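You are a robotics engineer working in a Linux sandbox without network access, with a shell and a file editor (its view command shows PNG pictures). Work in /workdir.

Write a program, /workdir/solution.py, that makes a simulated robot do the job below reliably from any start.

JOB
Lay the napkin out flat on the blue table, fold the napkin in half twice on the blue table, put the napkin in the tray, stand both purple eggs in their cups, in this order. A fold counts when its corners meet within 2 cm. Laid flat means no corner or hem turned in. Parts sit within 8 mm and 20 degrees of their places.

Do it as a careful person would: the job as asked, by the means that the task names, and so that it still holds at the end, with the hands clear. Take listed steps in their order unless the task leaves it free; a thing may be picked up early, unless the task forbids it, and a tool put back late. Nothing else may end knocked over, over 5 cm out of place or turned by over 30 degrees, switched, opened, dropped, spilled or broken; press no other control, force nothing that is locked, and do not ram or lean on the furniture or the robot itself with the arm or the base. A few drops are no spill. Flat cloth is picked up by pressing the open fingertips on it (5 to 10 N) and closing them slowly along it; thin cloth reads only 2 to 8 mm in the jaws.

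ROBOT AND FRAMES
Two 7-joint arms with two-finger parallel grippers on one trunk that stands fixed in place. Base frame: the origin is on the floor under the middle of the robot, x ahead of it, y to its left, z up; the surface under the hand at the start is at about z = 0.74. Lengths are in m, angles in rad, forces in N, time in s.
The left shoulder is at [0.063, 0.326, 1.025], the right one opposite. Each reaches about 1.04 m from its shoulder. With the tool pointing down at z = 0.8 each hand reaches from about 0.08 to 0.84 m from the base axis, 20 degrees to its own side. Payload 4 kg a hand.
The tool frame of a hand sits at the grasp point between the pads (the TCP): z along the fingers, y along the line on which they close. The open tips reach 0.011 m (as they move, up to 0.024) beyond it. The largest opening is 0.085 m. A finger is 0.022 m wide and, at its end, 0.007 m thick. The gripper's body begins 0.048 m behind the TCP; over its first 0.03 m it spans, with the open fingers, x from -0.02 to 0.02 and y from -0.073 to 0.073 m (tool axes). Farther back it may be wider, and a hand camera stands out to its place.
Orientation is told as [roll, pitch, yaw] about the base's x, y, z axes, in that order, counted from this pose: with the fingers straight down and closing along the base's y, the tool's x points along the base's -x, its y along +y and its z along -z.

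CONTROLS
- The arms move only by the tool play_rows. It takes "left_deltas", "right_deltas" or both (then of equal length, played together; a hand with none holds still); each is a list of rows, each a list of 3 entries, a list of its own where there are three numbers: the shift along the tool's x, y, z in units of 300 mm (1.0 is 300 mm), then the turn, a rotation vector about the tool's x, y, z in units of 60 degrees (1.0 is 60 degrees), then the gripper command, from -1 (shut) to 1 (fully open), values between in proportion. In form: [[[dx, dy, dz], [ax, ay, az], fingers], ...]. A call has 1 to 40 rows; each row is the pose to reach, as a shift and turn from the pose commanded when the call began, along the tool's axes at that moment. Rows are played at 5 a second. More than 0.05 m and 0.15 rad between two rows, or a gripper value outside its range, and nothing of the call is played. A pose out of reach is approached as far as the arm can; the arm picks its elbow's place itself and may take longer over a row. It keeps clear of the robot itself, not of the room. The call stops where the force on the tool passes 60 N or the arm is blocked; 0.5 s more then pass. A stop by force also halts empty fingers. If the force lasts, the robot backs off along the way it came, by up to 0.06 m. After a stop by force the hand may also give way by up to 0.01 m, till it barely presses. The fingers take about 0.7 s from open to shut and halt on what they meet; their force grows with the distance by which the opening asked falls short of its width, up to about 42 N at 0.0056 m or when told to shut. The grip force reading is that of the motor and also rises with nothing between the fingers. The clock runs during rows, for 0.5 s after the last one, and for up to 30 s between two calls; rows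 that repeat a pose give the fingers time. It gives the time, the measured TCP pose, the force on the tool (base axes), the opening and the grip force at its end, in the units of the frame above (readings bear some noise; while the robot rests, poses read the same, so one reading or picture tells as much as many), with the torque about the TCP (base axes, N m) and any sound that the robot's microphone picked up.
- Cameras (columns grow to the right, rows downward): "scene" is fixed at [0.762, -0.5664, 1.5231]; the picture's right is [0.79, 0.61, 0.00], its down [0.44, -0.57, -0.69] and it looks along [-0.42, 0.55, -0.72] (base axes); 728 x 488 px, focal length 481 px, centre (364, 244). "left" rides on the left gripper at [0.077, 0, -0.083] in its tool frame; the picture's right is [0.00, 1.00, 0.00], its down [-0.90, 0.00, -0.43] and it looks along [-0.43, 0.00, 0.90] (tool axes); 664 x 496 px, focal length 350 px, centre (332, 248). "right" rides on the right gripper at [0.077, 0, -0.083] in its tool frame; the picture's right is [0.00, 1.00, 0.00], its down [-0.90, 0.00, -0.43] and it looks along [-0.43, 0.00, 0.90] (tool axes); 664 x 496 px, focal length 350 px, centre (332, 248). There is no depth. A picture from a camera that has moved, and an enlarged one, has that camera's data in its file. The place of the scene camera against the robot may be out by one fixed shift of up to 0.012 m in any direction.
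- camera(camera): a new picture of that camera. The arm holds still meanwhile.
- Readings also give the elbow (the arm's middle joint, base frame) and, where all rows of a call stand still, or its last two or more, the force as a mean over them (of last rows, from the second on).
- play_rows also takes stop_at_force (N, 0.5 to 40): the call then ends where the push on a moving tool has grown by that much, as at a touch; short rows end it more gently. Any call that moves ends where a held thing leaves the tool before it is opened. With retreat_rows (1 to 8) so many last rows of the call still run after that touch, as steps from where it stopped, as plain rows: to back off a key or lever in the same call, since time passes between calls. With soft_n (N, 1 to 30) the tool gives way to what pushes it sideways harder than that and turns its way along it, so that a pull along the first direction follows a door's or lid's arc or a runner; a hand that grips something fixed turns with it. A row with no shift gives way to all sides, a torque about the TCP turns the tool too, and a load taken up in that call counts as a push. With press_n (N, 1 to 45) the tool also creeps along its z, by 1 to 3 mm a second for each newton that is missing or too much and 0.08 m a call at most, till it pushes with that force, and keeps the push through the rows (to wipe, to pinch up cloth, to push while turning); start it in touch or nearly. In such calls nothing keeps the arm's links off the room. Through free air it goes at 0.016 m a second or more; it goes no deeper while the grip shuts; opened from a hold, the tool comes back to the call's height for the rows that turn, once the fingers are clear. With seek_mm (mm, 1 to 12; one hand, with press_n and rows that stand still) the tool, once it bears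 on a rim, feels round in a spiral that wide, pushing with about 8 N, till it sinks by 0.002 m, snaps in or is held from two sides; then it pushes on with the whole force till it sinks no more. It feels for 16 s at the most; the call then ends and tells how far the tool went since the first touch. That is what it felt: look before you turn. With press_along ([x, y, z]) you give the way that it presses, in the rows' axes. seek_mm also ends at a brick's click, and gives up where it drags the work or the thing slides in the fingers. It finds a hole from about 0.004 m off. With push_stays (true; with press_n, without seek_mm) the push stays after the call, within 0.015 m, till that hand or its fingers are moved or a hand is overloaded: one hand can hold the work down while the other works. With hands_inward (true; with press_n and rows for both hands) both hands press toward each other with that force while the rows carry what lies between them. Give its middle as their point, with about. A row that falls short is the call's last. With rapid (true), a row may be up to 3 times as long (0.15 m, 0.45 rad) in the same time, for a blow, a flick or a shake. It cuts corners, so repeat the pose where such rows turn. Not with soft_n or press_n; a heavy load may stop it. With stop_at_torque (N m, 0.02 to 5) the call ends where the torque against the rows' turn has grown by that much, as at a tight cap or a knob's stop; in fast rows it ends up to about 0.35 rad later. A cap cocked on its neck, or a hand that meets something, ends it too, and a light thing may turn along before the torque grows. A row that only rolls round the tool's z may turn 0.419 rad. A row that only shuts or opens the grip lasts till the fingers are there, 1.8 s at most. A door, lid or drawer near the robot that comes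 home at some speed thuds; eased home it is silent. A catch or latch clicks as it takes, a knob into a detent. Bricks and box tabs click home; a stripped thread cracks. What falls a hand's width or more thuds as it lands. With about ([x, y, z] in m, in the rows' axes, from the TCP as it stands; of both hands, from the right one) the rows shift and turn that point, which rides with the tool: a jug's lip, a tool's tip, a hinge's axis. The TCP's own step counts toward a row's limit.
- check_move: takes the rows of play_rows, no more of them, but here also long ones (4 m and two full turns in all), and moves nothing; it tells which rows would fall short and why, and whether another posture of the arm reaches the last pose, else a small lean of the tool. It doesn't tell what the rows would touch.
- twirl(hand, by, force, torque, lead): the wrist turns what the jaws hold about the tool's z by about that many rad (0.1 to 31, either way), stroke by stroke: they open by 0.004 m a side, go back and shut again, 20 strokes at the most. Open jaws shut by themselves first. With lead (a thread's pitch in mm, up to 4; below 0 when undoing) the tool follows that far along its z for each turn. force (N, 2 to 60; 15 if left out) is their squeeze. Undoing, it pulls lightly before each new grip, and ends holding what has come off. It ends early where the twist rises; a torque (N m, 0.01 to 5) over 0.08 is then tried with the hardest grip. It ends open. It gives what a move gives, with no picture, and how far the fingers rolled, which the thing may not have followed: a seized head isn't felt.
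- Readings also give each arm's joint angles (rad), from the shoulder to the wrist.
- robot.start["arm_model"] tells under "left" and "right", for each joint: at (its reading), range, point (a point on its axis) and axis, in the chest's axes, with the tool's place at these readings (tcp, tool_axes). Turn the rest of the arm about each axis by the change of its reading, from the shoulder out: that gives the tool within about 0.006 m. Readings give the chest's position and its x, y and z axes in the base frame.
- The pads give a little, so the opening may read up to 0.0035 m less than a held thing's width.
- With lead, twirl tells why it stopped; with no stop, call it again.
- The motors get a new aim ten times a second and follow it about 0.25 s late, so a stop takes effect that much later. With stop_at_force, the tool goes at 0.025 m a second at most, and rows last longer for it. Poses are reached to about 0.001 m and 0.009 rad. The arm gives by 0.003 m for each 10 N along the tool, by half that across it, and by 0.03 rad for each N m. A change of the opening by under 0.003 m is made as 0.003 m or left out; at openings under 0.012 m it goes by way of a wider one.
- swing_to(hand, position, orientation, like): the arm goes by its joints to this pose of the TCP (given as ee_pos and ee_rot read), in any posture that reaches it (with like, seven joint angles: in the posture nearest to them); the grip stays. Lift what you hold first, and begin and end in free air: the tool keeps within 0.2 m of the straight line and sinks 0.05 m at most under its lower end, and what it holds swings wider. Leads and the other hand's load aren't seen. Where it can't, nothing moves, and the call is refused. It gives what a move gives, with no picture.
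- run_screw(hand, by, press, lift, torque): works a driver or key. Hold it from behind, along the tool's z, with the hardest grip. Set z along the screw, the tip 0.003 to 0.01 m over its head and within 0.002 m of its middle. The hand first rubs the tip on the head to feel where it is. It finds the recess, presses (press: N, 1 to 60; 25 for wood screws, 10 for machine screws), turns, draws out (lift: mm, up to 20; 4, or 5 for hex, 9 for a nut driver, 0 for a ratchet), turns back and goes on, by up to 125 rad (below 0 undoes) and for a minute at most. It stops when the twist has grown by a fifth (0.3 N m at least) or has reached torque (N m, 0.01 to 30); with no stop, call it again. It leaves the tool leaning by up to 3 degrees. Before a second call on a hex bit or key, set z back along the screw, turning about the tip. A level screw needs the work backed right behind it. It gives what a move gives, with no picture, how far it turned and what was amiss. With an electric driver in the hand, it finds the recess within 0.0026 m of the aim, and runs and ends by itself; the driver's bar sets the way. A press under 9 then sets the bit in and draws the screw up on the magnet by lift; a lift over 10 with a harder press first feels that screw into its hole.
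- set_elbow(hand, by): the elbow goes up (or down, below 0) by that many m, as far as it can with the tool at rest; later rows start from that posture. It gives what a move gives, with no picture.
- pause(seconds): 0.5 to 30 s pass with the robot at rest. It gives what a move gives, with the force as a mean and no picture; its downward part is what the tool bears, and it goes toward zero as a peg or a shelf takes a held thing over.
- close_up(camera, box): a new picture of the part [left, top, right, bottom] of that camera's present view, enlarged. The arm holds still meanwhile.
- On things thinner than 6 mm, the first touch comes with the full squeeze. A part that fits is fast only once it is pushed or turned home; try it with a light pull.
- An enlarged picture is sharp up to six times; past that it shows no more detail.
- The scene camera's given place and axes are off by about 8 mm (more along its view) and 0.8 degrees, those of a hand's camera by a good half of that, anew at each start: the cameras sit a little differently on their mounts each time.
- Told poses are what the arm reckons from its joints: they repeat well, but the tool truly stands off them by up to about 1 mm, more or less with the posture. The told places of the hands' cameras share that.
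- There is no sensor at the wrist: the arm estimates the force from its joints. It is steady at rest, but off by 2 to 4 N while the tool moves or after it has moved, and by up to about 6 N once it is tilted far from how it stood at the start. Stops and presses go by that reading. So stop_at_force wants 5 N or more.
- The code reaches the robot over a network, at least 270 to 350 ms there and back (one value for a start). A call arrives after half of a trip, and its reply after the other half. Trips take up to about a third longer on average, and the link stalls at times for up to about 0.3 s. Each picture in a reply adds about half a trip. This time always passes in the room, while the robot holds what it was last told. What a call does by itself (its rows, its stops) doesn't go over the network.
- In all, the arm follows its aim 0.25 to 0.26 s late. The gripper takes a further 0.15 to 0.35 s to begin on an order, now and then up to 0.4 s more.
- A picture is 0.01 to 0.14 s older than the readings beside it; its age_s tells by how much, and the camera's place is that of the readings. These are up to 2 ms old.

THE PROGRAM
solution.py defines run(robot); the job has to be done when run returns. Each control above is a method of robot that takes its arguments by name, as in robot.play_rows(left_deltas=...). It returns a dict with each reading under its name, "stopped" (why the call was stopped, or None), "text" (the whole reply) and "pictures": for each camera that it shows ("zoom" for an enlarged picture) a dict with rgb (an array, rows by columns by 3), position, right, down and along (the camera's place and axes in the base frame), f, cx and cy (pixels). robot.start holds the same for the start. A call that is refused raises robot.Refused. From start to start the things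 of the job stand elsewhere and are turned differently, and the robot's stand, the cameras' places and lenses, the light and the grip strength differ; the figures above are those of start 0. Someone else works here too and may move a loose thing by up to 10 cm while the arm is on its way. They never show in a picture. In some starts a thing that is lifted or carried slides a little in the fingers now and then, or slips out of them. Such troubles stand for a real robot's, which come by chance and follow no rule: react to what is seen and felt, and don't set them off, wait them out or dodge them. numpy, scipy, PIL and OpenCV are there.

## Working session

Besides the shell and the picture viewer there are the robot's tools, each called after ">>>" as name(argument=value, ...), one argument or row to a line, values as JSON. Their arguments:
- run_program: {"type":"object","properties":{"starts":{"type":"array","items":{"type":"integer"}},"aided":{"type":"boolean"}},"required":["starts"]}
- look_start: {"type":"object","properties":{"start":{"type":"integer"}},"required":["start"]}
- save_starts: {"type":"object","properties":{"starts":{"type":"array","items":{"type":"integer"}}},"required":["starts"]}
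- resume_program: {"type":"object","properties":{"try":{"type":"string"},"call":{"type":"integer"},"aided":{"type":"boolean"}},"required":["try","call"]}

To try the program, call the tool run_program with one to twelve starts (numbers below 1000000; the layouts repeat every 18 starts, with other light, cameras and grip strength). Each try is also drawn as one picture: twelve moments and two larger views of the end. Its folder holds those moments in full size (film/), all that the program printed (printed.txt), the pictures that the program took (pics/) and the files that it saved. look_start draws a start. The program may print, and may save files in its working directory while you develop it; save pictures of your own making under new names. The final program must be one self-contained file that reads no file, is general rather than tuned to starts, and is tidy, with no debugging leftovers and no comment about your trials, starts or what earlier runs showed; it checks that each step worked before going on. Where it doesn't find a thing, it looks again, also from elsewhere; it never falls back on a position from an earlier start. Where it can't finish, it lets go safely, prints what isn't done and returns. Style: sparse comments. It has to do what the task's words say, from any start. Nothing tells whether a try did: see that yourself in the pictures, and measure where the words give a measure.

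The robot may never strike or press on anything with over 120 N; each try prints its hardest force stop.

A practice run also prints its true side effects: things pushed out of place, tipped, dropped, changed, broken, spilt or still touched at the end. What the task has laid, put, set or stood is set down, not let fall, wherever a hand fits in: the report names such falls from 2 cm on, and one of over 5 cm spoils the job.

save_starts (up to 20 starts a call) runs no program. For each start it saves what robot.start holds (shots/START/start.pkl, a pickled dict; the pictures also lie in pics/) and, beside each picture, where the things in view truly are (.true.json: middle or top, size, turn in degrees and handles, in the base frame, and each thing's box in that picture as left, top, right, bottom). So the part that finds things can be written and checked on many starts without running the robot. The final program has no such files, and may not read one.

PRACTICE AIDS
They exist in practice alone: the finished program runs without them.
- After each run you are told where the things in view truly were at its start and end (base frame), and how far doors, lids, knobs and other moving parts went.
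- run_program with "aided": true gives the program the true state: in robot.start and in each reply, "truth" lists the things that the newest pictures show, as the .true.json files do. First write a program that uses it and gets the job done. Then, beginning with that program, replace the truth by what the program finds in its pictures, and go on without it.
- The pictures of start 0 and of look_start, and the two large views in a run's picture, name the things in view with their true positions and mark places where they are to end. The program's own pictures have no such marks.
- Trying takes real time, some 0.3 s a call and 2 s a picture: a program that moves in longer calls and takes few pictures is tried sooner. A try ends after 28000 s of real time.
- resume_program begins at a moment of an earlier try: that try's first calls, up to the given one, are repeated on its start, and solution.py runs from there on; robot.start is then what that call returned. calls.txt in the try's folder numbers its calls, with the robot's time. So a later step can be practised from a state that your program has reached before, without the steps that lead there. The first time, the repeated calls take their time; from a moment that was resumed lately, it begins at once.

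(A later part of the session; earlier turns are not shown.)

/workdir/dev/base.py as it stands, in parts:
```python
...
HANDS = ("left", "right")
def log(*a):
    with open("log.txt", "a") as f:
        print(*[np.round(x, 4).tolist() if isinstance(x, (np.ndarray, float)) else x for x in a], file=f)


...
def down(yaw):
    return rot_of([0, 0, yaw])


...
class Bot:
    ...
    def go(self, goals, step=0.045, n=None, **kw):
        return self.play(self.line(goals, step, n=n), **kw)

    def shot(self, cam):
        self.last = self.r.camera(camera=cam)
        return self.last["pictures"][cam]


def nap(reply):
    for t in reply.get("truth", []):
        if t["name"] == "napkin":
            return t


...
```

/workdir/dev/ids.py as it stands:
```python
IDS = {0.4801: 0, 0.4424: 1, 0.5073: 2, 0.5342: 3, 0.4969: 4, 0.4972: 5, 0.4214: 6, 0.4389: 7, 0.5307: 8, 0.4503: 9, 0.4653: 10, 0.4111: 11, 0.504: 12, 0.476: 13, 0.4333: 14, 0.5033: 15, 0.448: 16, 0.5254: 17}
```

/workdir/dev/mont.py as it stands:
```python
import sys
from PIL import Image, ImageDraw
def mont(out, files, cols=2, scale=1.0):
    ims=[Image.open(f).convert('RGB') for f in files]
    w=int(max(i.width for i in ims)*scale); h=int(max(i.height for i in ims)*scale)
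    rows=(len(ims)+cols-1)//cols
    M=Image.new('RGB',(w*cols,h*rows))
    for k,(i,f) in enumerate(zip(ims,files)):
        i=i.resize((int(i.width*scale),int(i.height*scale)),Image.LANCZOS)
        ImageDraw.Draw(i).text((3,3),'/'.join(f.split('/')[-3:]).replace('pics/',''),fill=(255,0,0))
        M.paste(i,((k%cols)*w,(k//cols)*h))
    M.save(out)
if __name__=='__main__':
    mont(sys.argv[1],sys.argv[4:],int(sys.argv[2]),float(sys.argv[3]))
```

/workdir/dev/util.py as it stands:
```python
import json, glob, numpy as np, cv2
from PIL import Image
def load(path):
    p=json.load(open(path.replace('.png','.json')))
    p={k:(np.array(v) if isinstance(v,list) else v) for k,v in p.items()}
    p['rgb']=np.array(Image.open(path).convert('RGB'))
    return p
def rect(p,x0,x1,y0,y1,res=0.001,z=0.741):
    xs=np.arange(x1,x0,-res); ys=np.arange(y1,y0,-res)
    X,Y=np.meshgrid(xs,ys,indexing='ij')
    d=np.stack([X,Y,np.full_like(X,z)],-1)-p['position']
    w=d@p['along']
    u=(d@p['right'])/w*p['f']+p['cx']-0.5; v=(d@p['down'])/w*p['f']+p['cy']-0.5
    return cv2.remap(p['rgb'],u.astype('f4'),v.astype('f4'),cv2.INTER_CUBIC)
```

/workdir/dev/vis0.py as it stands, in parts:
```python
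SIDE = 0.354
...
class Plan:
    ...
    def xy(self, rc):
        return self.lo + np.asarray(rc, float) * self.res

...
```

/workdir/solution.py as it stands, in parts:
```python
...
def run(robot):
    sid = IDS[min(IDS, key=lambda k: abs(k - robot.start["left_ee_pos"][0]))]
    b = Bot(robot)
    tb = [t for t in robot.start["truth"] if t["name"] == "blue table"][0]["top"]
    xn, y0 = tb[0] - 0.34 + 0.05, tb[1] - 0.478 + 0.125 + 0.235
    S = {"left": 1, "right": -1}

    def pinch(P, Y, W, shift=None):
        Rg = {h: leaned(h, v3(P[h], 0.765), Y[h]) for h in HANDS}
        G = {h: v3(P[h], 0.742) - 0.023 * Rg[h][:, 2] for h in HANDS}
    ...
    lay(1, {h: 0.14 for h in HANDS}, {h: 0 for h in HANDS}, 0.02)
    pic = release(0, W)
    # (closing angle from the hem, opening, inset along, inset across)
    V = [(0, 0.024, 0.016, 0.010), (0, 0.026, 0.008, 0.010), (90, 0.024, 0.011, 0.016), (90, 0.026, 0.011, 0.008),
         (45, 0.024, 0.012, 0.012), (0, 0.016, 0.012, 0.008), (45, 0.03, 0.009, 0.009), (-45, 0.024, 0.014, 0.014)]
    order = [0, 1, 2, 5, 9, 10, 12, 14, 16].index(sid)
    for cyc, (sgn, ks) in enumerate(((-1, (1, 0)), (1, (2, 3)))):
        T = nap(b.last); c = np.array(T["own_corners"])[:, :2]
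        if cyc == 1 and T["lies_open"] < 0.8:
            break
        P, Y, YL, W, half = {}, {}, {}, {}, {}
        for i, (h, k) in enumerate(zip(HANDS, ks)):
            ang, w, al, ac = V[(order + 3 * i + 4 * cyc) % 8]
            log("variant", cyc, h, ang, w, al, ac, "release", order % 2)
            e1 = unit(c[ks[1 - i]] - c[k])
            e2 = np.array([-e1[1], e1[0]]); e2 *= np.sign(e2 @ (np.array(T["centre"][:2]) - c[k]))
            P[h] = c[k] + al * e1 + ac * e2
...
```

View /workdir/w/m.png

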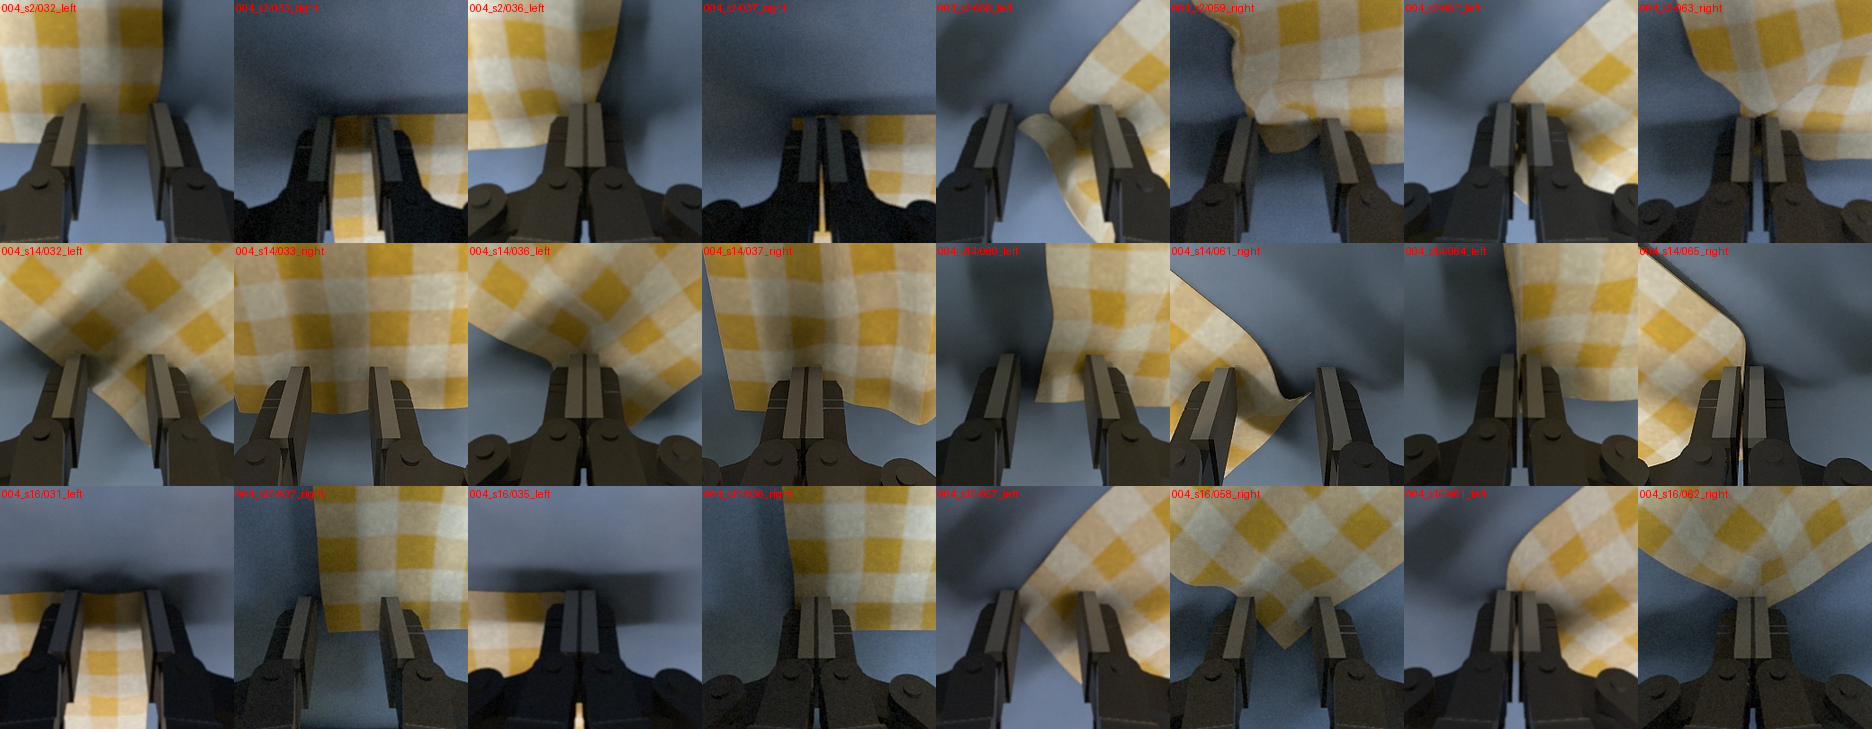

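```bash
cd /workdir/dev && cat >> base.py <<'EOF'


def unit(v):
    return np.asarray(v, float) / np.linalg.norm(v)


def v3(xy, z):
    return np.array([xy[0], xy[1], z], float)
EOF
cat > e4.py <<'EOF'
def run(robot):
    b = Bot(robot)
    b.shot("left")
    c = np.array(nap(b.last)["own_corners"])[:, :2]
    for trial, (wl, wr) in enumerate(((0.06, 0.04), (0.05, 0.03))):
        P, W = {}, {"left": wl, "right": wr}
        for h, k, j in (("left", 1, 0), ("right", 0, 1)):
            e1 = unit(c[j] - c[k])
            P[h] = c[k] + e1 * (W[h] / 2 + 0.005) + [0.010, 0]
        b.go({h: (v3(P[h], 0.83), down(0), W[h]) for h in HANDS})
        b.go({h: (v3(P[h], 0.768), down(0), W[h]) for h in HANDS}, step=0.03)
        b.go({h: (None, None, None) for h in HANDS}, n=6, press_n=7)
        for f in (0.75, 0.5, 0):
            r = b.go({h: (None, None, W[h] * f) for h in HANDS}, n=3, press_n=7)
            log(f, [(r[h + "_ee_pos"][2], r[h + "_wrist_force"][2], r[h + "_gripper_width"]) for h in HANDS])
            for h in HANDS:
                b.r.close_up(camera=h, box=[182, 200, 482, 424])
        b.go({h: (None, None, W[h]) for h in HANDS}, n=6, press_n=4)
        b.go({h: (b.p[h] + [0, 0, 0.03], None, None) for h in HANDS})
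        for h in HANDS:
            r = b.r.close_up(camera=h, box=[182, 160, 482, 384])
        c = np.array(nap(r)["own_corners"])[:, :2]
        log(c)
    log(r["pictures"].keys(), {k: v for k, v in r["pictures"]["zoom"].items() if k != "rgb"}, r["pictures"]["zoom"]["rgb"].shape)
EOF
cat base.py ids.py vis0.py e4.py > ../solution.py
```

```text
(no output)
```

>>> resume_program(
  try="runs/004_start16",
  call=63,
  aided=true,
)

```text
start 16: the program ran to its end; ended at 170 s after 33 calls; force stops 0; side effects: none; picture: runs/005_start16/film.png
truly, at the start (base frame, m): napkin middle [0.508, 0.108, 0.756], its own corners [[0.49, 0.077, 0.74], [0.428, 0.056, 0.745], [0.402, 0.193, 0.741], [0.671, 0.116, 0.742]], 36% lying open; blue table top [0.547, 0.198, 0.74], turned 90.0 degrees; breakfast tray top [0.402, -0.28, 0.745], turned -90.0 degrees; purple egg middle [0.355, -0.54, 0.761], turned -165.0 degrees; purple egg middle [0.527, -0.501, 0.775], turned 89.0 degrees; double egg cup middle [0.525, -0.28, 0.76], turned 90.0 degrees; tray middle [0.402, -0.28, 0.75], turned -90.0 degrees; drying stand middle [0.493, -0.5, 0.747], turned 179.0 degrees; green iced cake middle [0.367, 0.4, 0.752], turned -175.0 degrees
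truly, at the end (base frame, m): napkin middle [0.453, 0.096, 0.742], its own corners [[0.275, -0.072, 0.741], [0.284, 0.256, 0.742], [0.633, 0.262, 0.743], [0.616, -0.086, 0.741]], 94% lying open; blue table top [0.547, 0.198, 0.74], turned 90.0 degrees; breakfast tray top [0.402, -0.28, 0.745], turned -90.0 degrees; purple egg middle [0.355, -0.54, 0.761], turned -165.0 degrees; purple egg middle [0.527, -0.501, 0.775], turned 89.0 degrees; green iced cake middle [0.367, 0.4, 0.752], turned -175.0 degrees; tray middle [0.402, -0.28, 0.75], turned -90.0 degrees; pink cake box right front ear middle [0.31, 0.492, 0.741], turned to -0.0 degrees (shut 90.0, open 0.0); pink cake box right side middle [0.4, 0.492, 0.741], turned to 0.0 degrees (shut 90.0, open 0.0); double egg cup middle [0.525, -0.28, 0.76], turned 90.0 degrees; pink cake box right back ear middle [0.488, 0.492, 0.741], turned to 0.0 degrees (shut 90.0, open 0.0); pink cake box wall top middle [0.287, 0.6, 0.741], turned to -0.0 degrees (shut 90.0, open 0.0); pink cake box front wall middle [0.312, 0.6, 0.741], turned to -0.0 degrees (shut 90.0, open 0.0); pink cake box inner wall middle [0.262, 0.6, 0.741], turned to 0.0 degrees (shut 90.0, open 0.0); pink cake box middle [0.4, 0.6, 0.741], turned -90.0 degrees; pink cake box right lid wing middle [0.574, 0.502, 0.741], turned to 0.0 degrees (shut 90.0, open 0.0)
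truly, parts that move: pink cake box right side turns from 90 (shut) to 0 (open) degrees: 0 at the start, 0 to 0 on the way, 0 at the end; pink cake box right back ear turns from 90 (shut) to 0 (open) degrees: 0 at the start, 0 to 0 on the way, 0 at the end; pink cake box right front ear turns from 90 (shut) to 0 (open) degrees: -0 at the start, -0 to -0 on the way, -0 at the end; pink cake box right lid wing turns from 90 (shut) to 0 (open) degrees: 0 at the start, 0 to 0 on the way, 0 at the end; pink cake box back wall turns from 90 (shut) to 0 (open) degrees: -0 at the start, -0 to -0 on the way, -0 at the end; pink cake box front wall turns from 90 (shut) to 0 (open) degrees: -0 at the start, -0 to -0 on the way, -0 at the end; pink cake box wall top turns from 90 (shut) to 0 (open) degrees: -0 at the start, -0 to -0 on the way, -0 at the end; pink cake box inner wall turns from 90 (shut) to 0 (open) degrees: 0 at the start, 0 to 0 on the way, 0 at the end
```

```bash
cd /workdir; d=$(ls -d runs/005*); cat $d/log.txt; python3 dev/mont.py w/m.png 4 0.6 $(ls $d/pics/*.png | tail -16)
```

```text
0.75 [(0.7633, 9.6, 0.0432), (0.7647, 6.7, 0.0297)]
0.5 [(0.7648, 7.4, 0.0297), (0.7654, 8.4, 0.0201)]
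0 [(0.766, 6.7, 0.0017), (0.7656, 6.8, 0.0083)]
[[0.278, -0.074], [0.289, 0.251], [0.638, 0.263], [0.63, -0.081]]
0.75 [(0.7642, 8.4, 0.0373), (0.7652, 8.8, 0.0224)]
0.5 [(0.7654, 6.8, 0.0238), (0.7653, 7.3, 0.0145)]
0 [(0.7656, 8.3, 0.002), (0.7652, 5.3, 0.0017)]
[[0.275, -0.072], [0.284, 0.256], [0.633, 0.262], [0.616, -0.086]]
dict_keys(['zoom']) {'position': array([ 0.2115, -0.0542,  0.8757]), 'right': array([ 0.003,  1.   , -0.   ]), 'down': array([ 0.9022, -0.0027,  0.4314]), 'along': array([ 0.4314, -0.0013, -0.9022]), 'f': 774.6, 'cx': 332.0, 'cy': 194.9, 'age_s': 0.044} (496, 664, 3)
```

View /workdir/w/m.png

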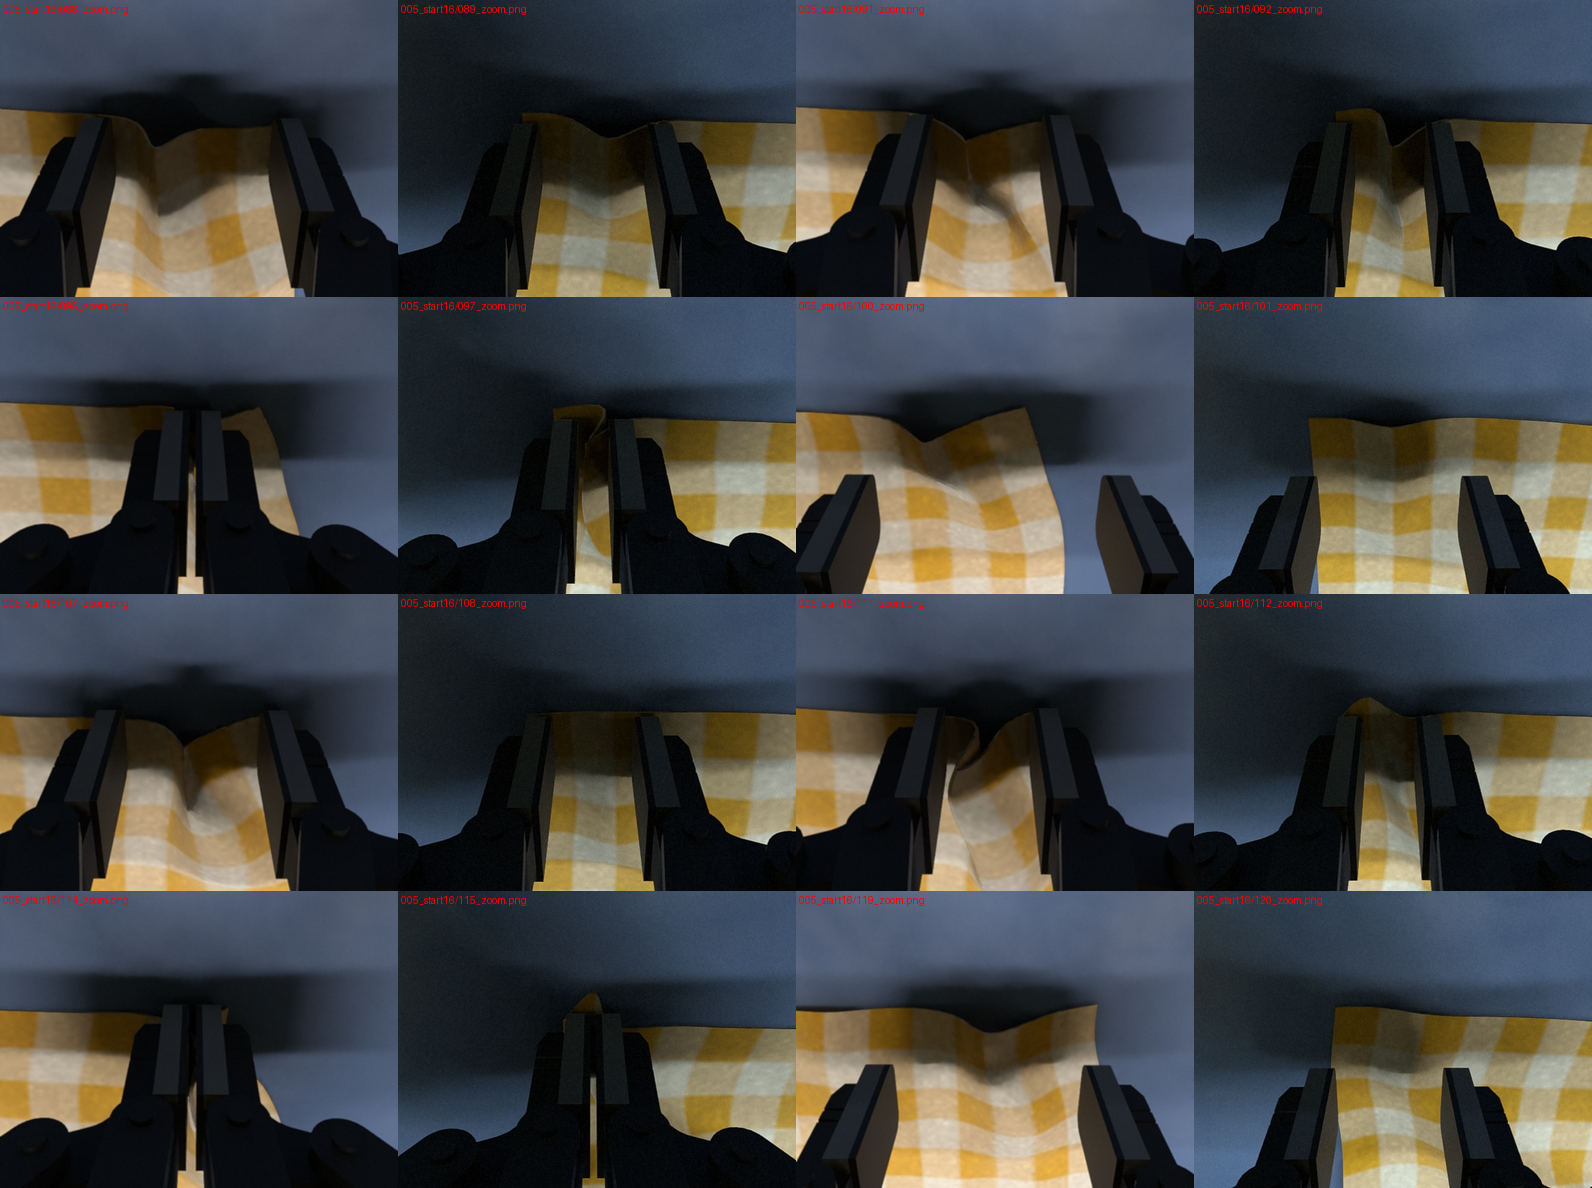

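```bash
cd /workdir/dev && cat > tops.py <<'EOF'
# tops.py out cols res files : top-down views centred on what the camera looks at
import sys
from util import *
from PIL import ImageDraw
out,cols,res=sys.argv[1],int(sys.argv[2]),float(sys.argv[3]); tiles=[]
for f in sys.argv[4:]:
    p=load(f); c=p['position']
    big=rect(p,c[0]-0.15,c[0]+0.5,c[1]-0.35,c[1]+0.35,0.004)
    w=(big[...,0].astype(int)-big[...,2]>-5)&(big.max(-1)>70)
    n,lab,st,cen=cv2.connectedComponentsWithStats(w.astype('u1'))
    i=min([i for i in range(1,n) if st[i,4]>800],key=lambda i:abs(cen[i][0]-87))
    x=c[0]+0.5-(st[i,1]+st[i,3]/2)*0.004; y=c[1]+0.35-(st[i,0]+st[i,2]/2)*0.004
    n=int(0.44/res)
    im=Image.fromarray(rect(p,x-0.23,x+0.22,y-0.23,y+0.22,res)[:n,:n])
    ImageDraw.Draw(im).text((2,2),f.replace('../runs/','').replace('pics/','').replace('.png',''),fill=(255,0,0))
    tiles.append(np.array(im))
while len(tiles)%cols: tiles.append(tiles[0]*0)
Image.fromarray(np.vstack([np.hstack(tiles[i:i+cols]) for i in range(0,len(tiles),cols)])).save(out)
EOF
f=""; for s in 2 14 16; do f="$f $(ls ../runs/004_start$s/pics/*left.png | sed -n '6p')"; done;  for s in 2 14 16; do f="$f $(ls ../runs/004_start$s/pics/*left.png | tail -1)"; done; python3 tops.py ../w/m.png 3 0.001 $f
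```

```text
(no output)
```

View /workdir/w/m.png

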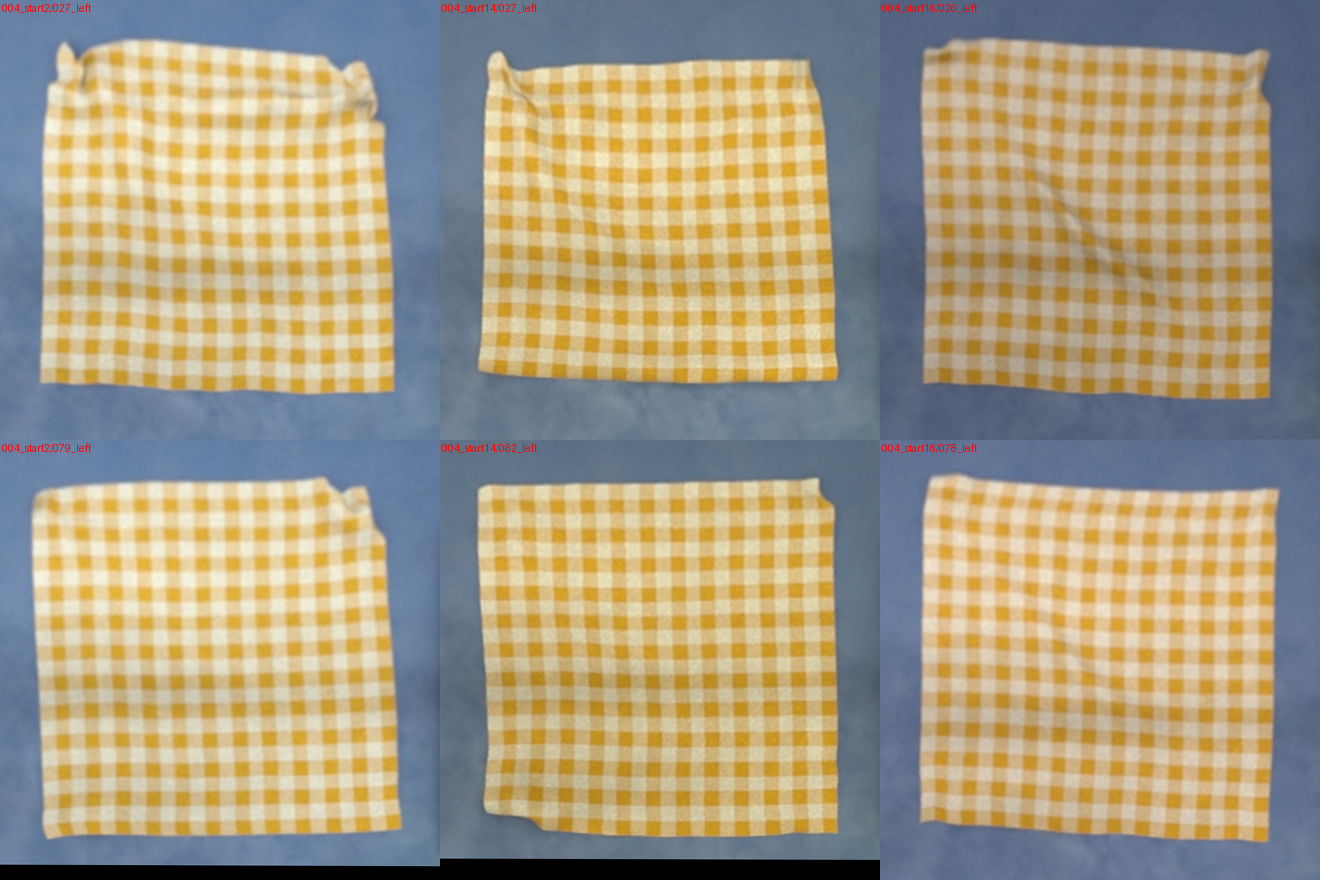

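```bash
cd /workdir/dev && python3 - <<'EOF'
import pickle
for s in range(18):
    st=pickle.load(open(f'../shots/{s}/start.pkl','rb'))
    if s in (0,1,3,4,8,9,15,16): print(s,st['left_joint angles'],st['left_ee_rot'],st['right_joint angles'],st['right_ee_rot'])
EOF
cat > core.py <<'EOF'
import math
from collections import namedtuple

import cv2
import numpy as np
from scipy import ndimage, optimize
from scipy.spatial.transform import Rotation as Rot

PI = math.pi
HANDS = ("left", "right")
TABLE = 0.74
TIP = 0.024
OPEN = 0.085
SHOULDER = {"left": np.array([0.06, 0.33, 1.025]), "right": np.array([0.06, -0.33, 1.025])}
WRIST = 0.335
REACH = 0.712
YAWS = {"left": (-0.45, 4.8), "right": (-4.9, 0.2)}
FLIP = np.diag([-1.0, 1.0, -1.0])
UP = np.array([0.0, 0.0, 1.0])


def log(*a):
    with open("log.txt", "a") as f:
        print(*[np.round(x, 4).tolist() if isinstance(x, (np.ndarray, float)) else x for x in a], file=f)


def unit(v):
    return np.asarray(v, float) / max(np.linalg.norm(v), 1e-9)


def dist(a, b):
    return float(np.linalg.norm(np.asarray(a) - b))


def v3(xy, z=0.0):
    return np.array([xy[0], xy[1], z], float)


def heading(a):
    return np.array([math.cos(a), math.sin(a)])


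def angle(v):
    return math.atan2(v[1], v[0])


def perp(v):
    return np.array([-v[1], v[0]])


def wrap(a, period=2 * PI):
    return (a + period / 2) % period - period / 2


class Pose(namedtuple("Pose", "tip yaw lean width")):
    """Place of the shut fingertips, unwrapped yaw, lean (toward the wrist, in rad) and opening."""

    @property
    def rot(self):
        return Rot.from_rotvec(v3(perp(self.lean))).as_matrix() @ Rot.from_rotvec(UP * self.yaw).as_matrix() @ FLIP

    @property
    def tcp(self):
        return self.tip - TIP * self.rot[:, 2]

    @property
    def wrist(self):
        return self.tip - WRIST * self.rot[:, 2]

    def but(self, **kw):
        return self._replace(**kw)

    def moved(self, d):
        return self._replace(tip=self.tip + d)

    def back(self, d):
        return self.moved(-d * self.rot[:, 2])


def pose(tip, yaw, width, lean=(0, 0)):
    return Pose(np.array(tip, float), float(yaw), np.array(lean, float), float(width))


def in_reach(hand, p, way=None):
    """The pose, leaned toward the shoulder (or along a given way) as far as the reach demands."""
    to = unit((SHOULDER[hand] - p.tip)[:2])
    way = to if way is None else way * np.sign(way @ to)
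    for a in np.arange(0, 1.2, 0.01):
        q = p.but(lean=p.lean + a * way)
        if dist(q.wrist, SHOULDER[hand]) < REACH:
            return q
    return None


def between(a, b, step=0.045, rows=1):
    """Rows from the poses a to the poses b, each a dict by hand."""
    need = max(max((dist(a[h].tip, b[h].tip) + TIP * dist(a[h].lean, b[h].lean)) / step,
                   math.hypot(a[h].yaw - b[h].yaw, dist(a[h].lean, b[h].lean)) / 0.13) for h in b)
    n = max(rows, math.ceil(need))
    return [{h: Pose(*(u + (v - u) * k / n for u, v in zip(a[h], b[h]))) for h in b} for k in range(1, n + 1)]


class Arms:
    def __init__(self, robot):
        self.robot, self.reply = robot, robot.start
        self.at = {}
        for h in HANDS:
            w = self.width(h)
            j7 = self.reply[h + "_joint angles"][6]
            self.at[h] = pose([0, 0, 0], 2.2 - j7 if h == "left" else j7 - 2.44, 0 if w < 0.012 else min(w, OPEN))
            self.at[h] = self.measured(h)

    def width(self, hand):
        return self.reply[hand + "_gripper_width"]

    def force(self, hand):
        return np.array(self.reply.get(hand + "_mean force", self.reply[hand + "_wrist_force"]))

    def measured(self, hand):
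        R = Rot.from_euler("xyz", self.reply[hand + "_ee_rot"]).as_matrix()
        lean = unit(R[:2, 2]) * math.acos(min(R[2, 2], 1))
        yaw = angle((Rot.from_rotvec(-v3(perp(lean))).as_matrix() @ R)[:, 0])
        old = self.at[hand]
        return pose(self.reply[hand + "_ee_pos"] - TIP * R[:, 2], old.yaw + wrap(yaw - old.yaw), old.width, lean)

    def deltas(self, rows):
        out = {}
        for h in rows[0]:
            R, p = self.at[h].rot, self.at[h].tcp
            out[h + "_deltas"] = [[(R.T @ (r[h].tcp - p) / 0.3).tolist(),
                                   (Rot.from_matrix(R.T @ r[h].rot).as_rotvec() / (PI / 3)).tolist(),
                                   float(np.clip(2 * r[h].width / OPEN - 1, -1, 1))] for r in rows]
        return out

    def play(self, rows, **kw):
        """Plays the rows; tells whether the hands arrived."""
        while rows:
            n = next((i for i, r in enumerate(rows[:40]) if any(abs(r[h].yaw - self.at[h].yaw) > 2.2 for h in r)), 40)
            part, rows = rows[:n], rows[n:]
            self.reply = self.robot.play_rows(**self.deltas(part), **kw)
            for ln in self.reply["text"].split("\n"):  #D
                if not ln.startswith(("time", "left_", "right_", "chest", "left joints", "right joints")):  #D
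                    log("   !", self.reply["time"], ln[:200])  #D
            short = bool(self.reply["stopped"]) or "out of reach" in self.reply["text"]
            for h, p in part[-1].items():
                self.at[h] = p
                real = self.measured(h)
                if short or "press_n" in kw or dist(real.tip, p.tip) > 0.008:
                    self.at[h] = real
            if self.reply["stopped"] or any(dist(self.at[h].tip, p.tip) > 0.015 for h, p in part[-1].items()) and short:
                return False
        return True

    def route(self, *legs):
        """Rows through the legs, each a dict of poses by hand, or that with a step and a least number of rows."""
        rows, now = [], self.at
        for leg in legs:
            goal, *pace = leg if isinstance(leg, tuple) else (leg,)
            rows += between(now, goal, *pace)
            now = goal
        return rows

    def go(self, *legs, **kw):
        return self.play(self.route(*legs), **kw)

    def shot(self, cam, box=None):
        self.reply = self.robot.close_up(camera=cam, box=box) if box else self.robot.camera(camera=cam)
        return self.reply["pictures"]["zoom" if box else cam]


def nap(reply):
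    for t in reply.get("truth", []):
        if t["name"] == "napkin":
            return t
EOF
cat > e5.py <<'EOF'
def fit_yaw(h, yaw, turn=0.0, period=PI, near=None):
    lo, hi = YAWS[h]
    c = [yaw + k * period for k in range(-4, 5)]
    return min(c, key=lambda y: 100 * max(0, lo - min(y, y + turn), max(y, y + turn) - hi) + abs(y - (near or 0)))


def run(robot):
    sid = IDS[min(IDS, key=lambda k: abs(k - robot.start["left_ee_pos"][0]))]
    order = [0, 2, 3, 6, 7, 10, 12, 14, 16, 15].index(sid)
    A = Arms(robot)
    tray = [t for t in robot.start["truth"] if t["name"] == "breakfast tray"][0]["top"]
    xn, y0 = tray[0] - 0.195 + 0.04, tray[1] + 0.125 + 0.225
    S = {"left": 1, "right": -1}

    def look(tag):
        up = {h: A.at[h].but(tip=v3(A.at[h].tip, max(A.at[h].tip[2], 0.86))) for h in HANDS}
        up = {h: in_reach(h, up[h]) for h in HANDS}
        A.go(up, {"left": pose([xn + 0.13, y0, 1.17], 0, OPEN), "right": pose([0.38, y0 - 0.42, 1.0], A.at["right"].yaw, 0.04)})
        A.shot("left"); T = nap(A.reply); c = np.array(T["own_corners"])
        log(tag, A.reply["time"], T["lies_open"], "top", T["top_z"], "d01,12,23,30,02,13", [round(dist(c[i], c[j]) * 1000) for i, j in ((0, 1), (1, 2), (2, 3), (3, 0), (0, 2), (1, 3))])
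        return T, c[:, :2]

    def pinch(G, force=7):
        G = {h: in_reach(h, G[h], heading(G[h].yaw)) for h in G}
        G = {h: g.moved(v3(-0.008 * unit(g.lean) * min(1, np.linalg.norm(g.lean) / 0.15), 0.011 * math.sin(np.linalg.norm(g.lean)))) for h, g in G.items()}
        A.go({h: G[h].back(0.09) for h in G}, ({h: G[h].back(0.005) for h in G}, 0.03))
        now = dict(A.at)
        rows = [now] * 5 + [{h: now[h].but(width=now[h].width * f) for h in G} for f in (0.84, 0.68, 0.52, 0.36, 0, 0, 0)]
        A.play(rows, press_n=force)
        log("pinch", [(round(A.at[h].tip[2], 4), np.round(A.at[h].lean, 2).tolist(), round(A.at[h].yaw, 2), A.width(h)) for h in HANDS])
        return G

    def held(mid, way, half, z, yaws, lean=0.0, roll=0.0):
        s = perp(heading(way))
        return {h: in_reach(h, pose(v3(mid + S[h] * s * half, z), yaws[h], 0, S[h] * s * lean + roll * heading(way))) for h in HANDS}

    def release(kind, w):
        now = dict(A.at)
        if kind == 0:
            A.play([{h: now[h].but(width=w) for h in HANDS}] * 2)
        else:
            A.play([now] * 4 + [{h: now[h].but(width=w * f) for h in HANDS} for f in (0.3, 0.45, 0.6, 0.8, 1, 1, 1)], press_n=4)
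        A.go(({h: A.at[h].back(0.06) for h in HANDS}, 0.02))

    T = nap(robot.start); c = np.array(T["own_corners"])[:, :2]
    for cyc in range(3):
        sgn, ks = ((1, (2, 3)), (-1, (1, 0)), (1, (2, 3)))[cyc]
        diag = cyc == 0 or order % 2 == 0
        G, Y = {}, {}
        for i, (h, k) in enumerate(zip(HANDS, ks)):
            inw = unit(np.array(T["centre"][:2]) - c[k]); fin = unit([-sgn, -S[h]])
            if diag:
                P, d, dfin = c[k] + 0.024 * inw, inw, fin
            else:
                d = unit(c[ks[1 - i]] - c[k]); dfin = np.array([0, -S[h]])
                P = c[k] + 0.024 * d + 0.010 * perp(d) * np.sign(perp(d) @ inw)
            turn = wrap(angle(dfin) - angle(d))
            y = fit_yaw(h, angle(d) - PI / 2, turn)
            G[h], Y[h] = pose(v3(P, TABLE + 0.001), y, 0.042), y + turn
        pinch(G)
        if min(A.width(h) for h in HANDS) > 0.0008:
            half = SIDE / 2 - (0.034 if diag else 0.047)
            xin = 0.032 if diag else 0.012
            xe = xn + SIDE - xin if sgn > 0 else xn + xin
            xs = xe - sgn * 0.36
            at = lambda x, z: held(np.array([x, y0]), 0, half, z, Y)
            A.go({h: in_reach(h, A.at[h].moved(0.05 * UP)) for h in HANDS}, (at(xs + sgn * 0.08, 1.11), 0.04), (at(xs, 1.085), 0.03))
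            log("hang", [(A.force(h), A.width(h)) for h in HANDS])
            A.go((at(xe - sgn * 0.04, 0.77), 0.025), (at(xe, 0.745), 0.015))
        release((order // 2) % 2, 0.046)
        T, c = look(f"flat{cyc} diag={diag} rel={(order // 2) % 2}")
        if cyc and T["lies_open"] > 0.9:
            break
    if T["lies_open"] < 0.85:
        return
    roll = 0.0 if order % 3 == 0 else 0.4
    inset = 0.012

    def fold(ends, w, length, mid, way, lean):
        s = unit(ends["left"] - ends["right"])
        turn = wrap(angle(perp(heading(way))) - angle(s))
        if abs(turn) > 2:
            turn = wrap(turn + PI)
        G = {h: pose(v3(ends[h] - S[h] * s * inset, TABLE + 0.001), fit_yaw(h, angle(S[h] * s), 0, 2 * PI), w, S[h] * s * lean) for h in HANDS}
        G = pinch(G)
        if min(A.width(h) for h in HANDS) < 0.0008:
            return False
        half = dist(G["left"].tip, G["right"].tip) / 2 - 0.001
        m0 = (G["left"].tip + G["right"].tip)[:2] / 2
        fwd = heading(way); w0 = angle(s) - PI / 2
        sg = np.sign(heading(w0 + turn) @ fwd)
        at = lambda m, t, z, r=0: held(m, w0 + turn * t, half, z, {h: G[h].yaw + turn * t for h in HANDS}, lean, r * sg)
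        top = TABLE + length + 0.01
        start = mid - fwd * (length + 0.02)
        A.go((at(m0, 0, top), 0.025), *[(at(m0 + (start - m0) * t, t, top), 0.025) for t in (0.25, 0.5, 0.75, 1)])
        log("hang", [(A.force(h), A.width(h)) for h in HANDS])
        A.shot("scene")
        A.go((at(mid - fwd * 0.03, 1, TABLE + 0.025, roll), 0.018), (at(mid, 1, TABLE + 0.01, roll), 0.012))
        A.shot("left")
        release(0, 0.025)
        return True

    rot = 1.0
    centre = np.array([xn + 0.19, y0 - 0.02])
    ends = {"left": (c[1] + c[2]) / 2, "right": (c[0] + c[3]) / 2}
    if not fold(ends, 0.045, SIDE / 2, centre - heading(rot) * SIDE / 4, rot + PI, 0.0):
        return
    T, c = look(f"fold1 roll={roll}")
    a, b = (c[1] + c[2]) / 2, (c[0] + c[3]) / 2
    m = (a + b) / 2; n = perp(unit(a - b)); n *= np.sign(n @ (np.array(T["centre"][:2]) - m))
    ends = {"left": m, "right": m + n * (SIDE / 2 - 0.008)}
    if not fold(ends, 0.05 if order % 2 else 0.07, SIDE / 2, np.array([xn + 0.25, y0 - 0.08]), 0, 0.35):
        return
    T, c = look("fold2")
EOF
cat core.py ids.py vis0.py e5.py > ../solution.py
```

```text
0 [2.461, -0.798, 1.459, 1.518, 0.799, 1.686, 2.21] [0.0, -0.001, 0.002] [-0.559, 0.579, -1.253, 1.487, 0.55, 1.47, 2.44] [0.0, 0.0, -0.002]
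1 [0.124, 0.34, -0.527, 1.396, 0.171, 1.45, 2.494] [0.0, 0.0, 0.001] [-0.745, 0.675, -1.487, 1.604, 0.675, 1.492, 2.36] [0.0, -0.002, 0.0]
3 [0.504, 0.513, 0.82, 1.492, -0.38, 1.3, -2.787] [0.002, -0.002, 0.0] [-0.243, 0.492, -0.845, 1.363, 0.365, 1.445, 2.552] [0.0, 0.0, -0.002]
4 [-0.049, 0.379, -0.436, 1.405, 0.159, 1.393, 2.752] [0.0, 0.0, 0.0] [-0.866, 0.091, -0.038, 1.644, 0.003, 1.408, -2.314] [0.0, 0.0, 0.0]
8 [0.112, 0.586, -0.567, 1.244, 0.307, 1.395, 2.484] [0.0, 0.0, 0.002] [-0.918, 0.087, -0.014, 1.655, 0.0, 1.398, -2.238] [0.0, 0.0, 0.0]
9 [-0.347, 0.239, -0.534, 1.539, 0.124, 1.4, 2.946] [0.002, 0.002, 0.0] [0.164, 0.637, -0.565, 1.232, 0.333, 1.363, 2.433] [-0.002, -0.002, 0.0]
15 [0.588, 0.468, 1.082, 1.48, -0.414, 1.438, -2.637] [0.0, -0.002, -0.002] [0.386, 0.405, -0.309, 1.236, 0.12, 1.518, 2.463] [0.0, 0.0, 0.0]
16 [0.234, 0.382, -0.431, 1.442, 0.159, 1.349, 2.468] [-0.002, 0.0, 0.003] [-0.901, 0.586, -1.564, 1.546, 0.586, 1.587, 2.491] [0.0, 0.0, 0.0]
```

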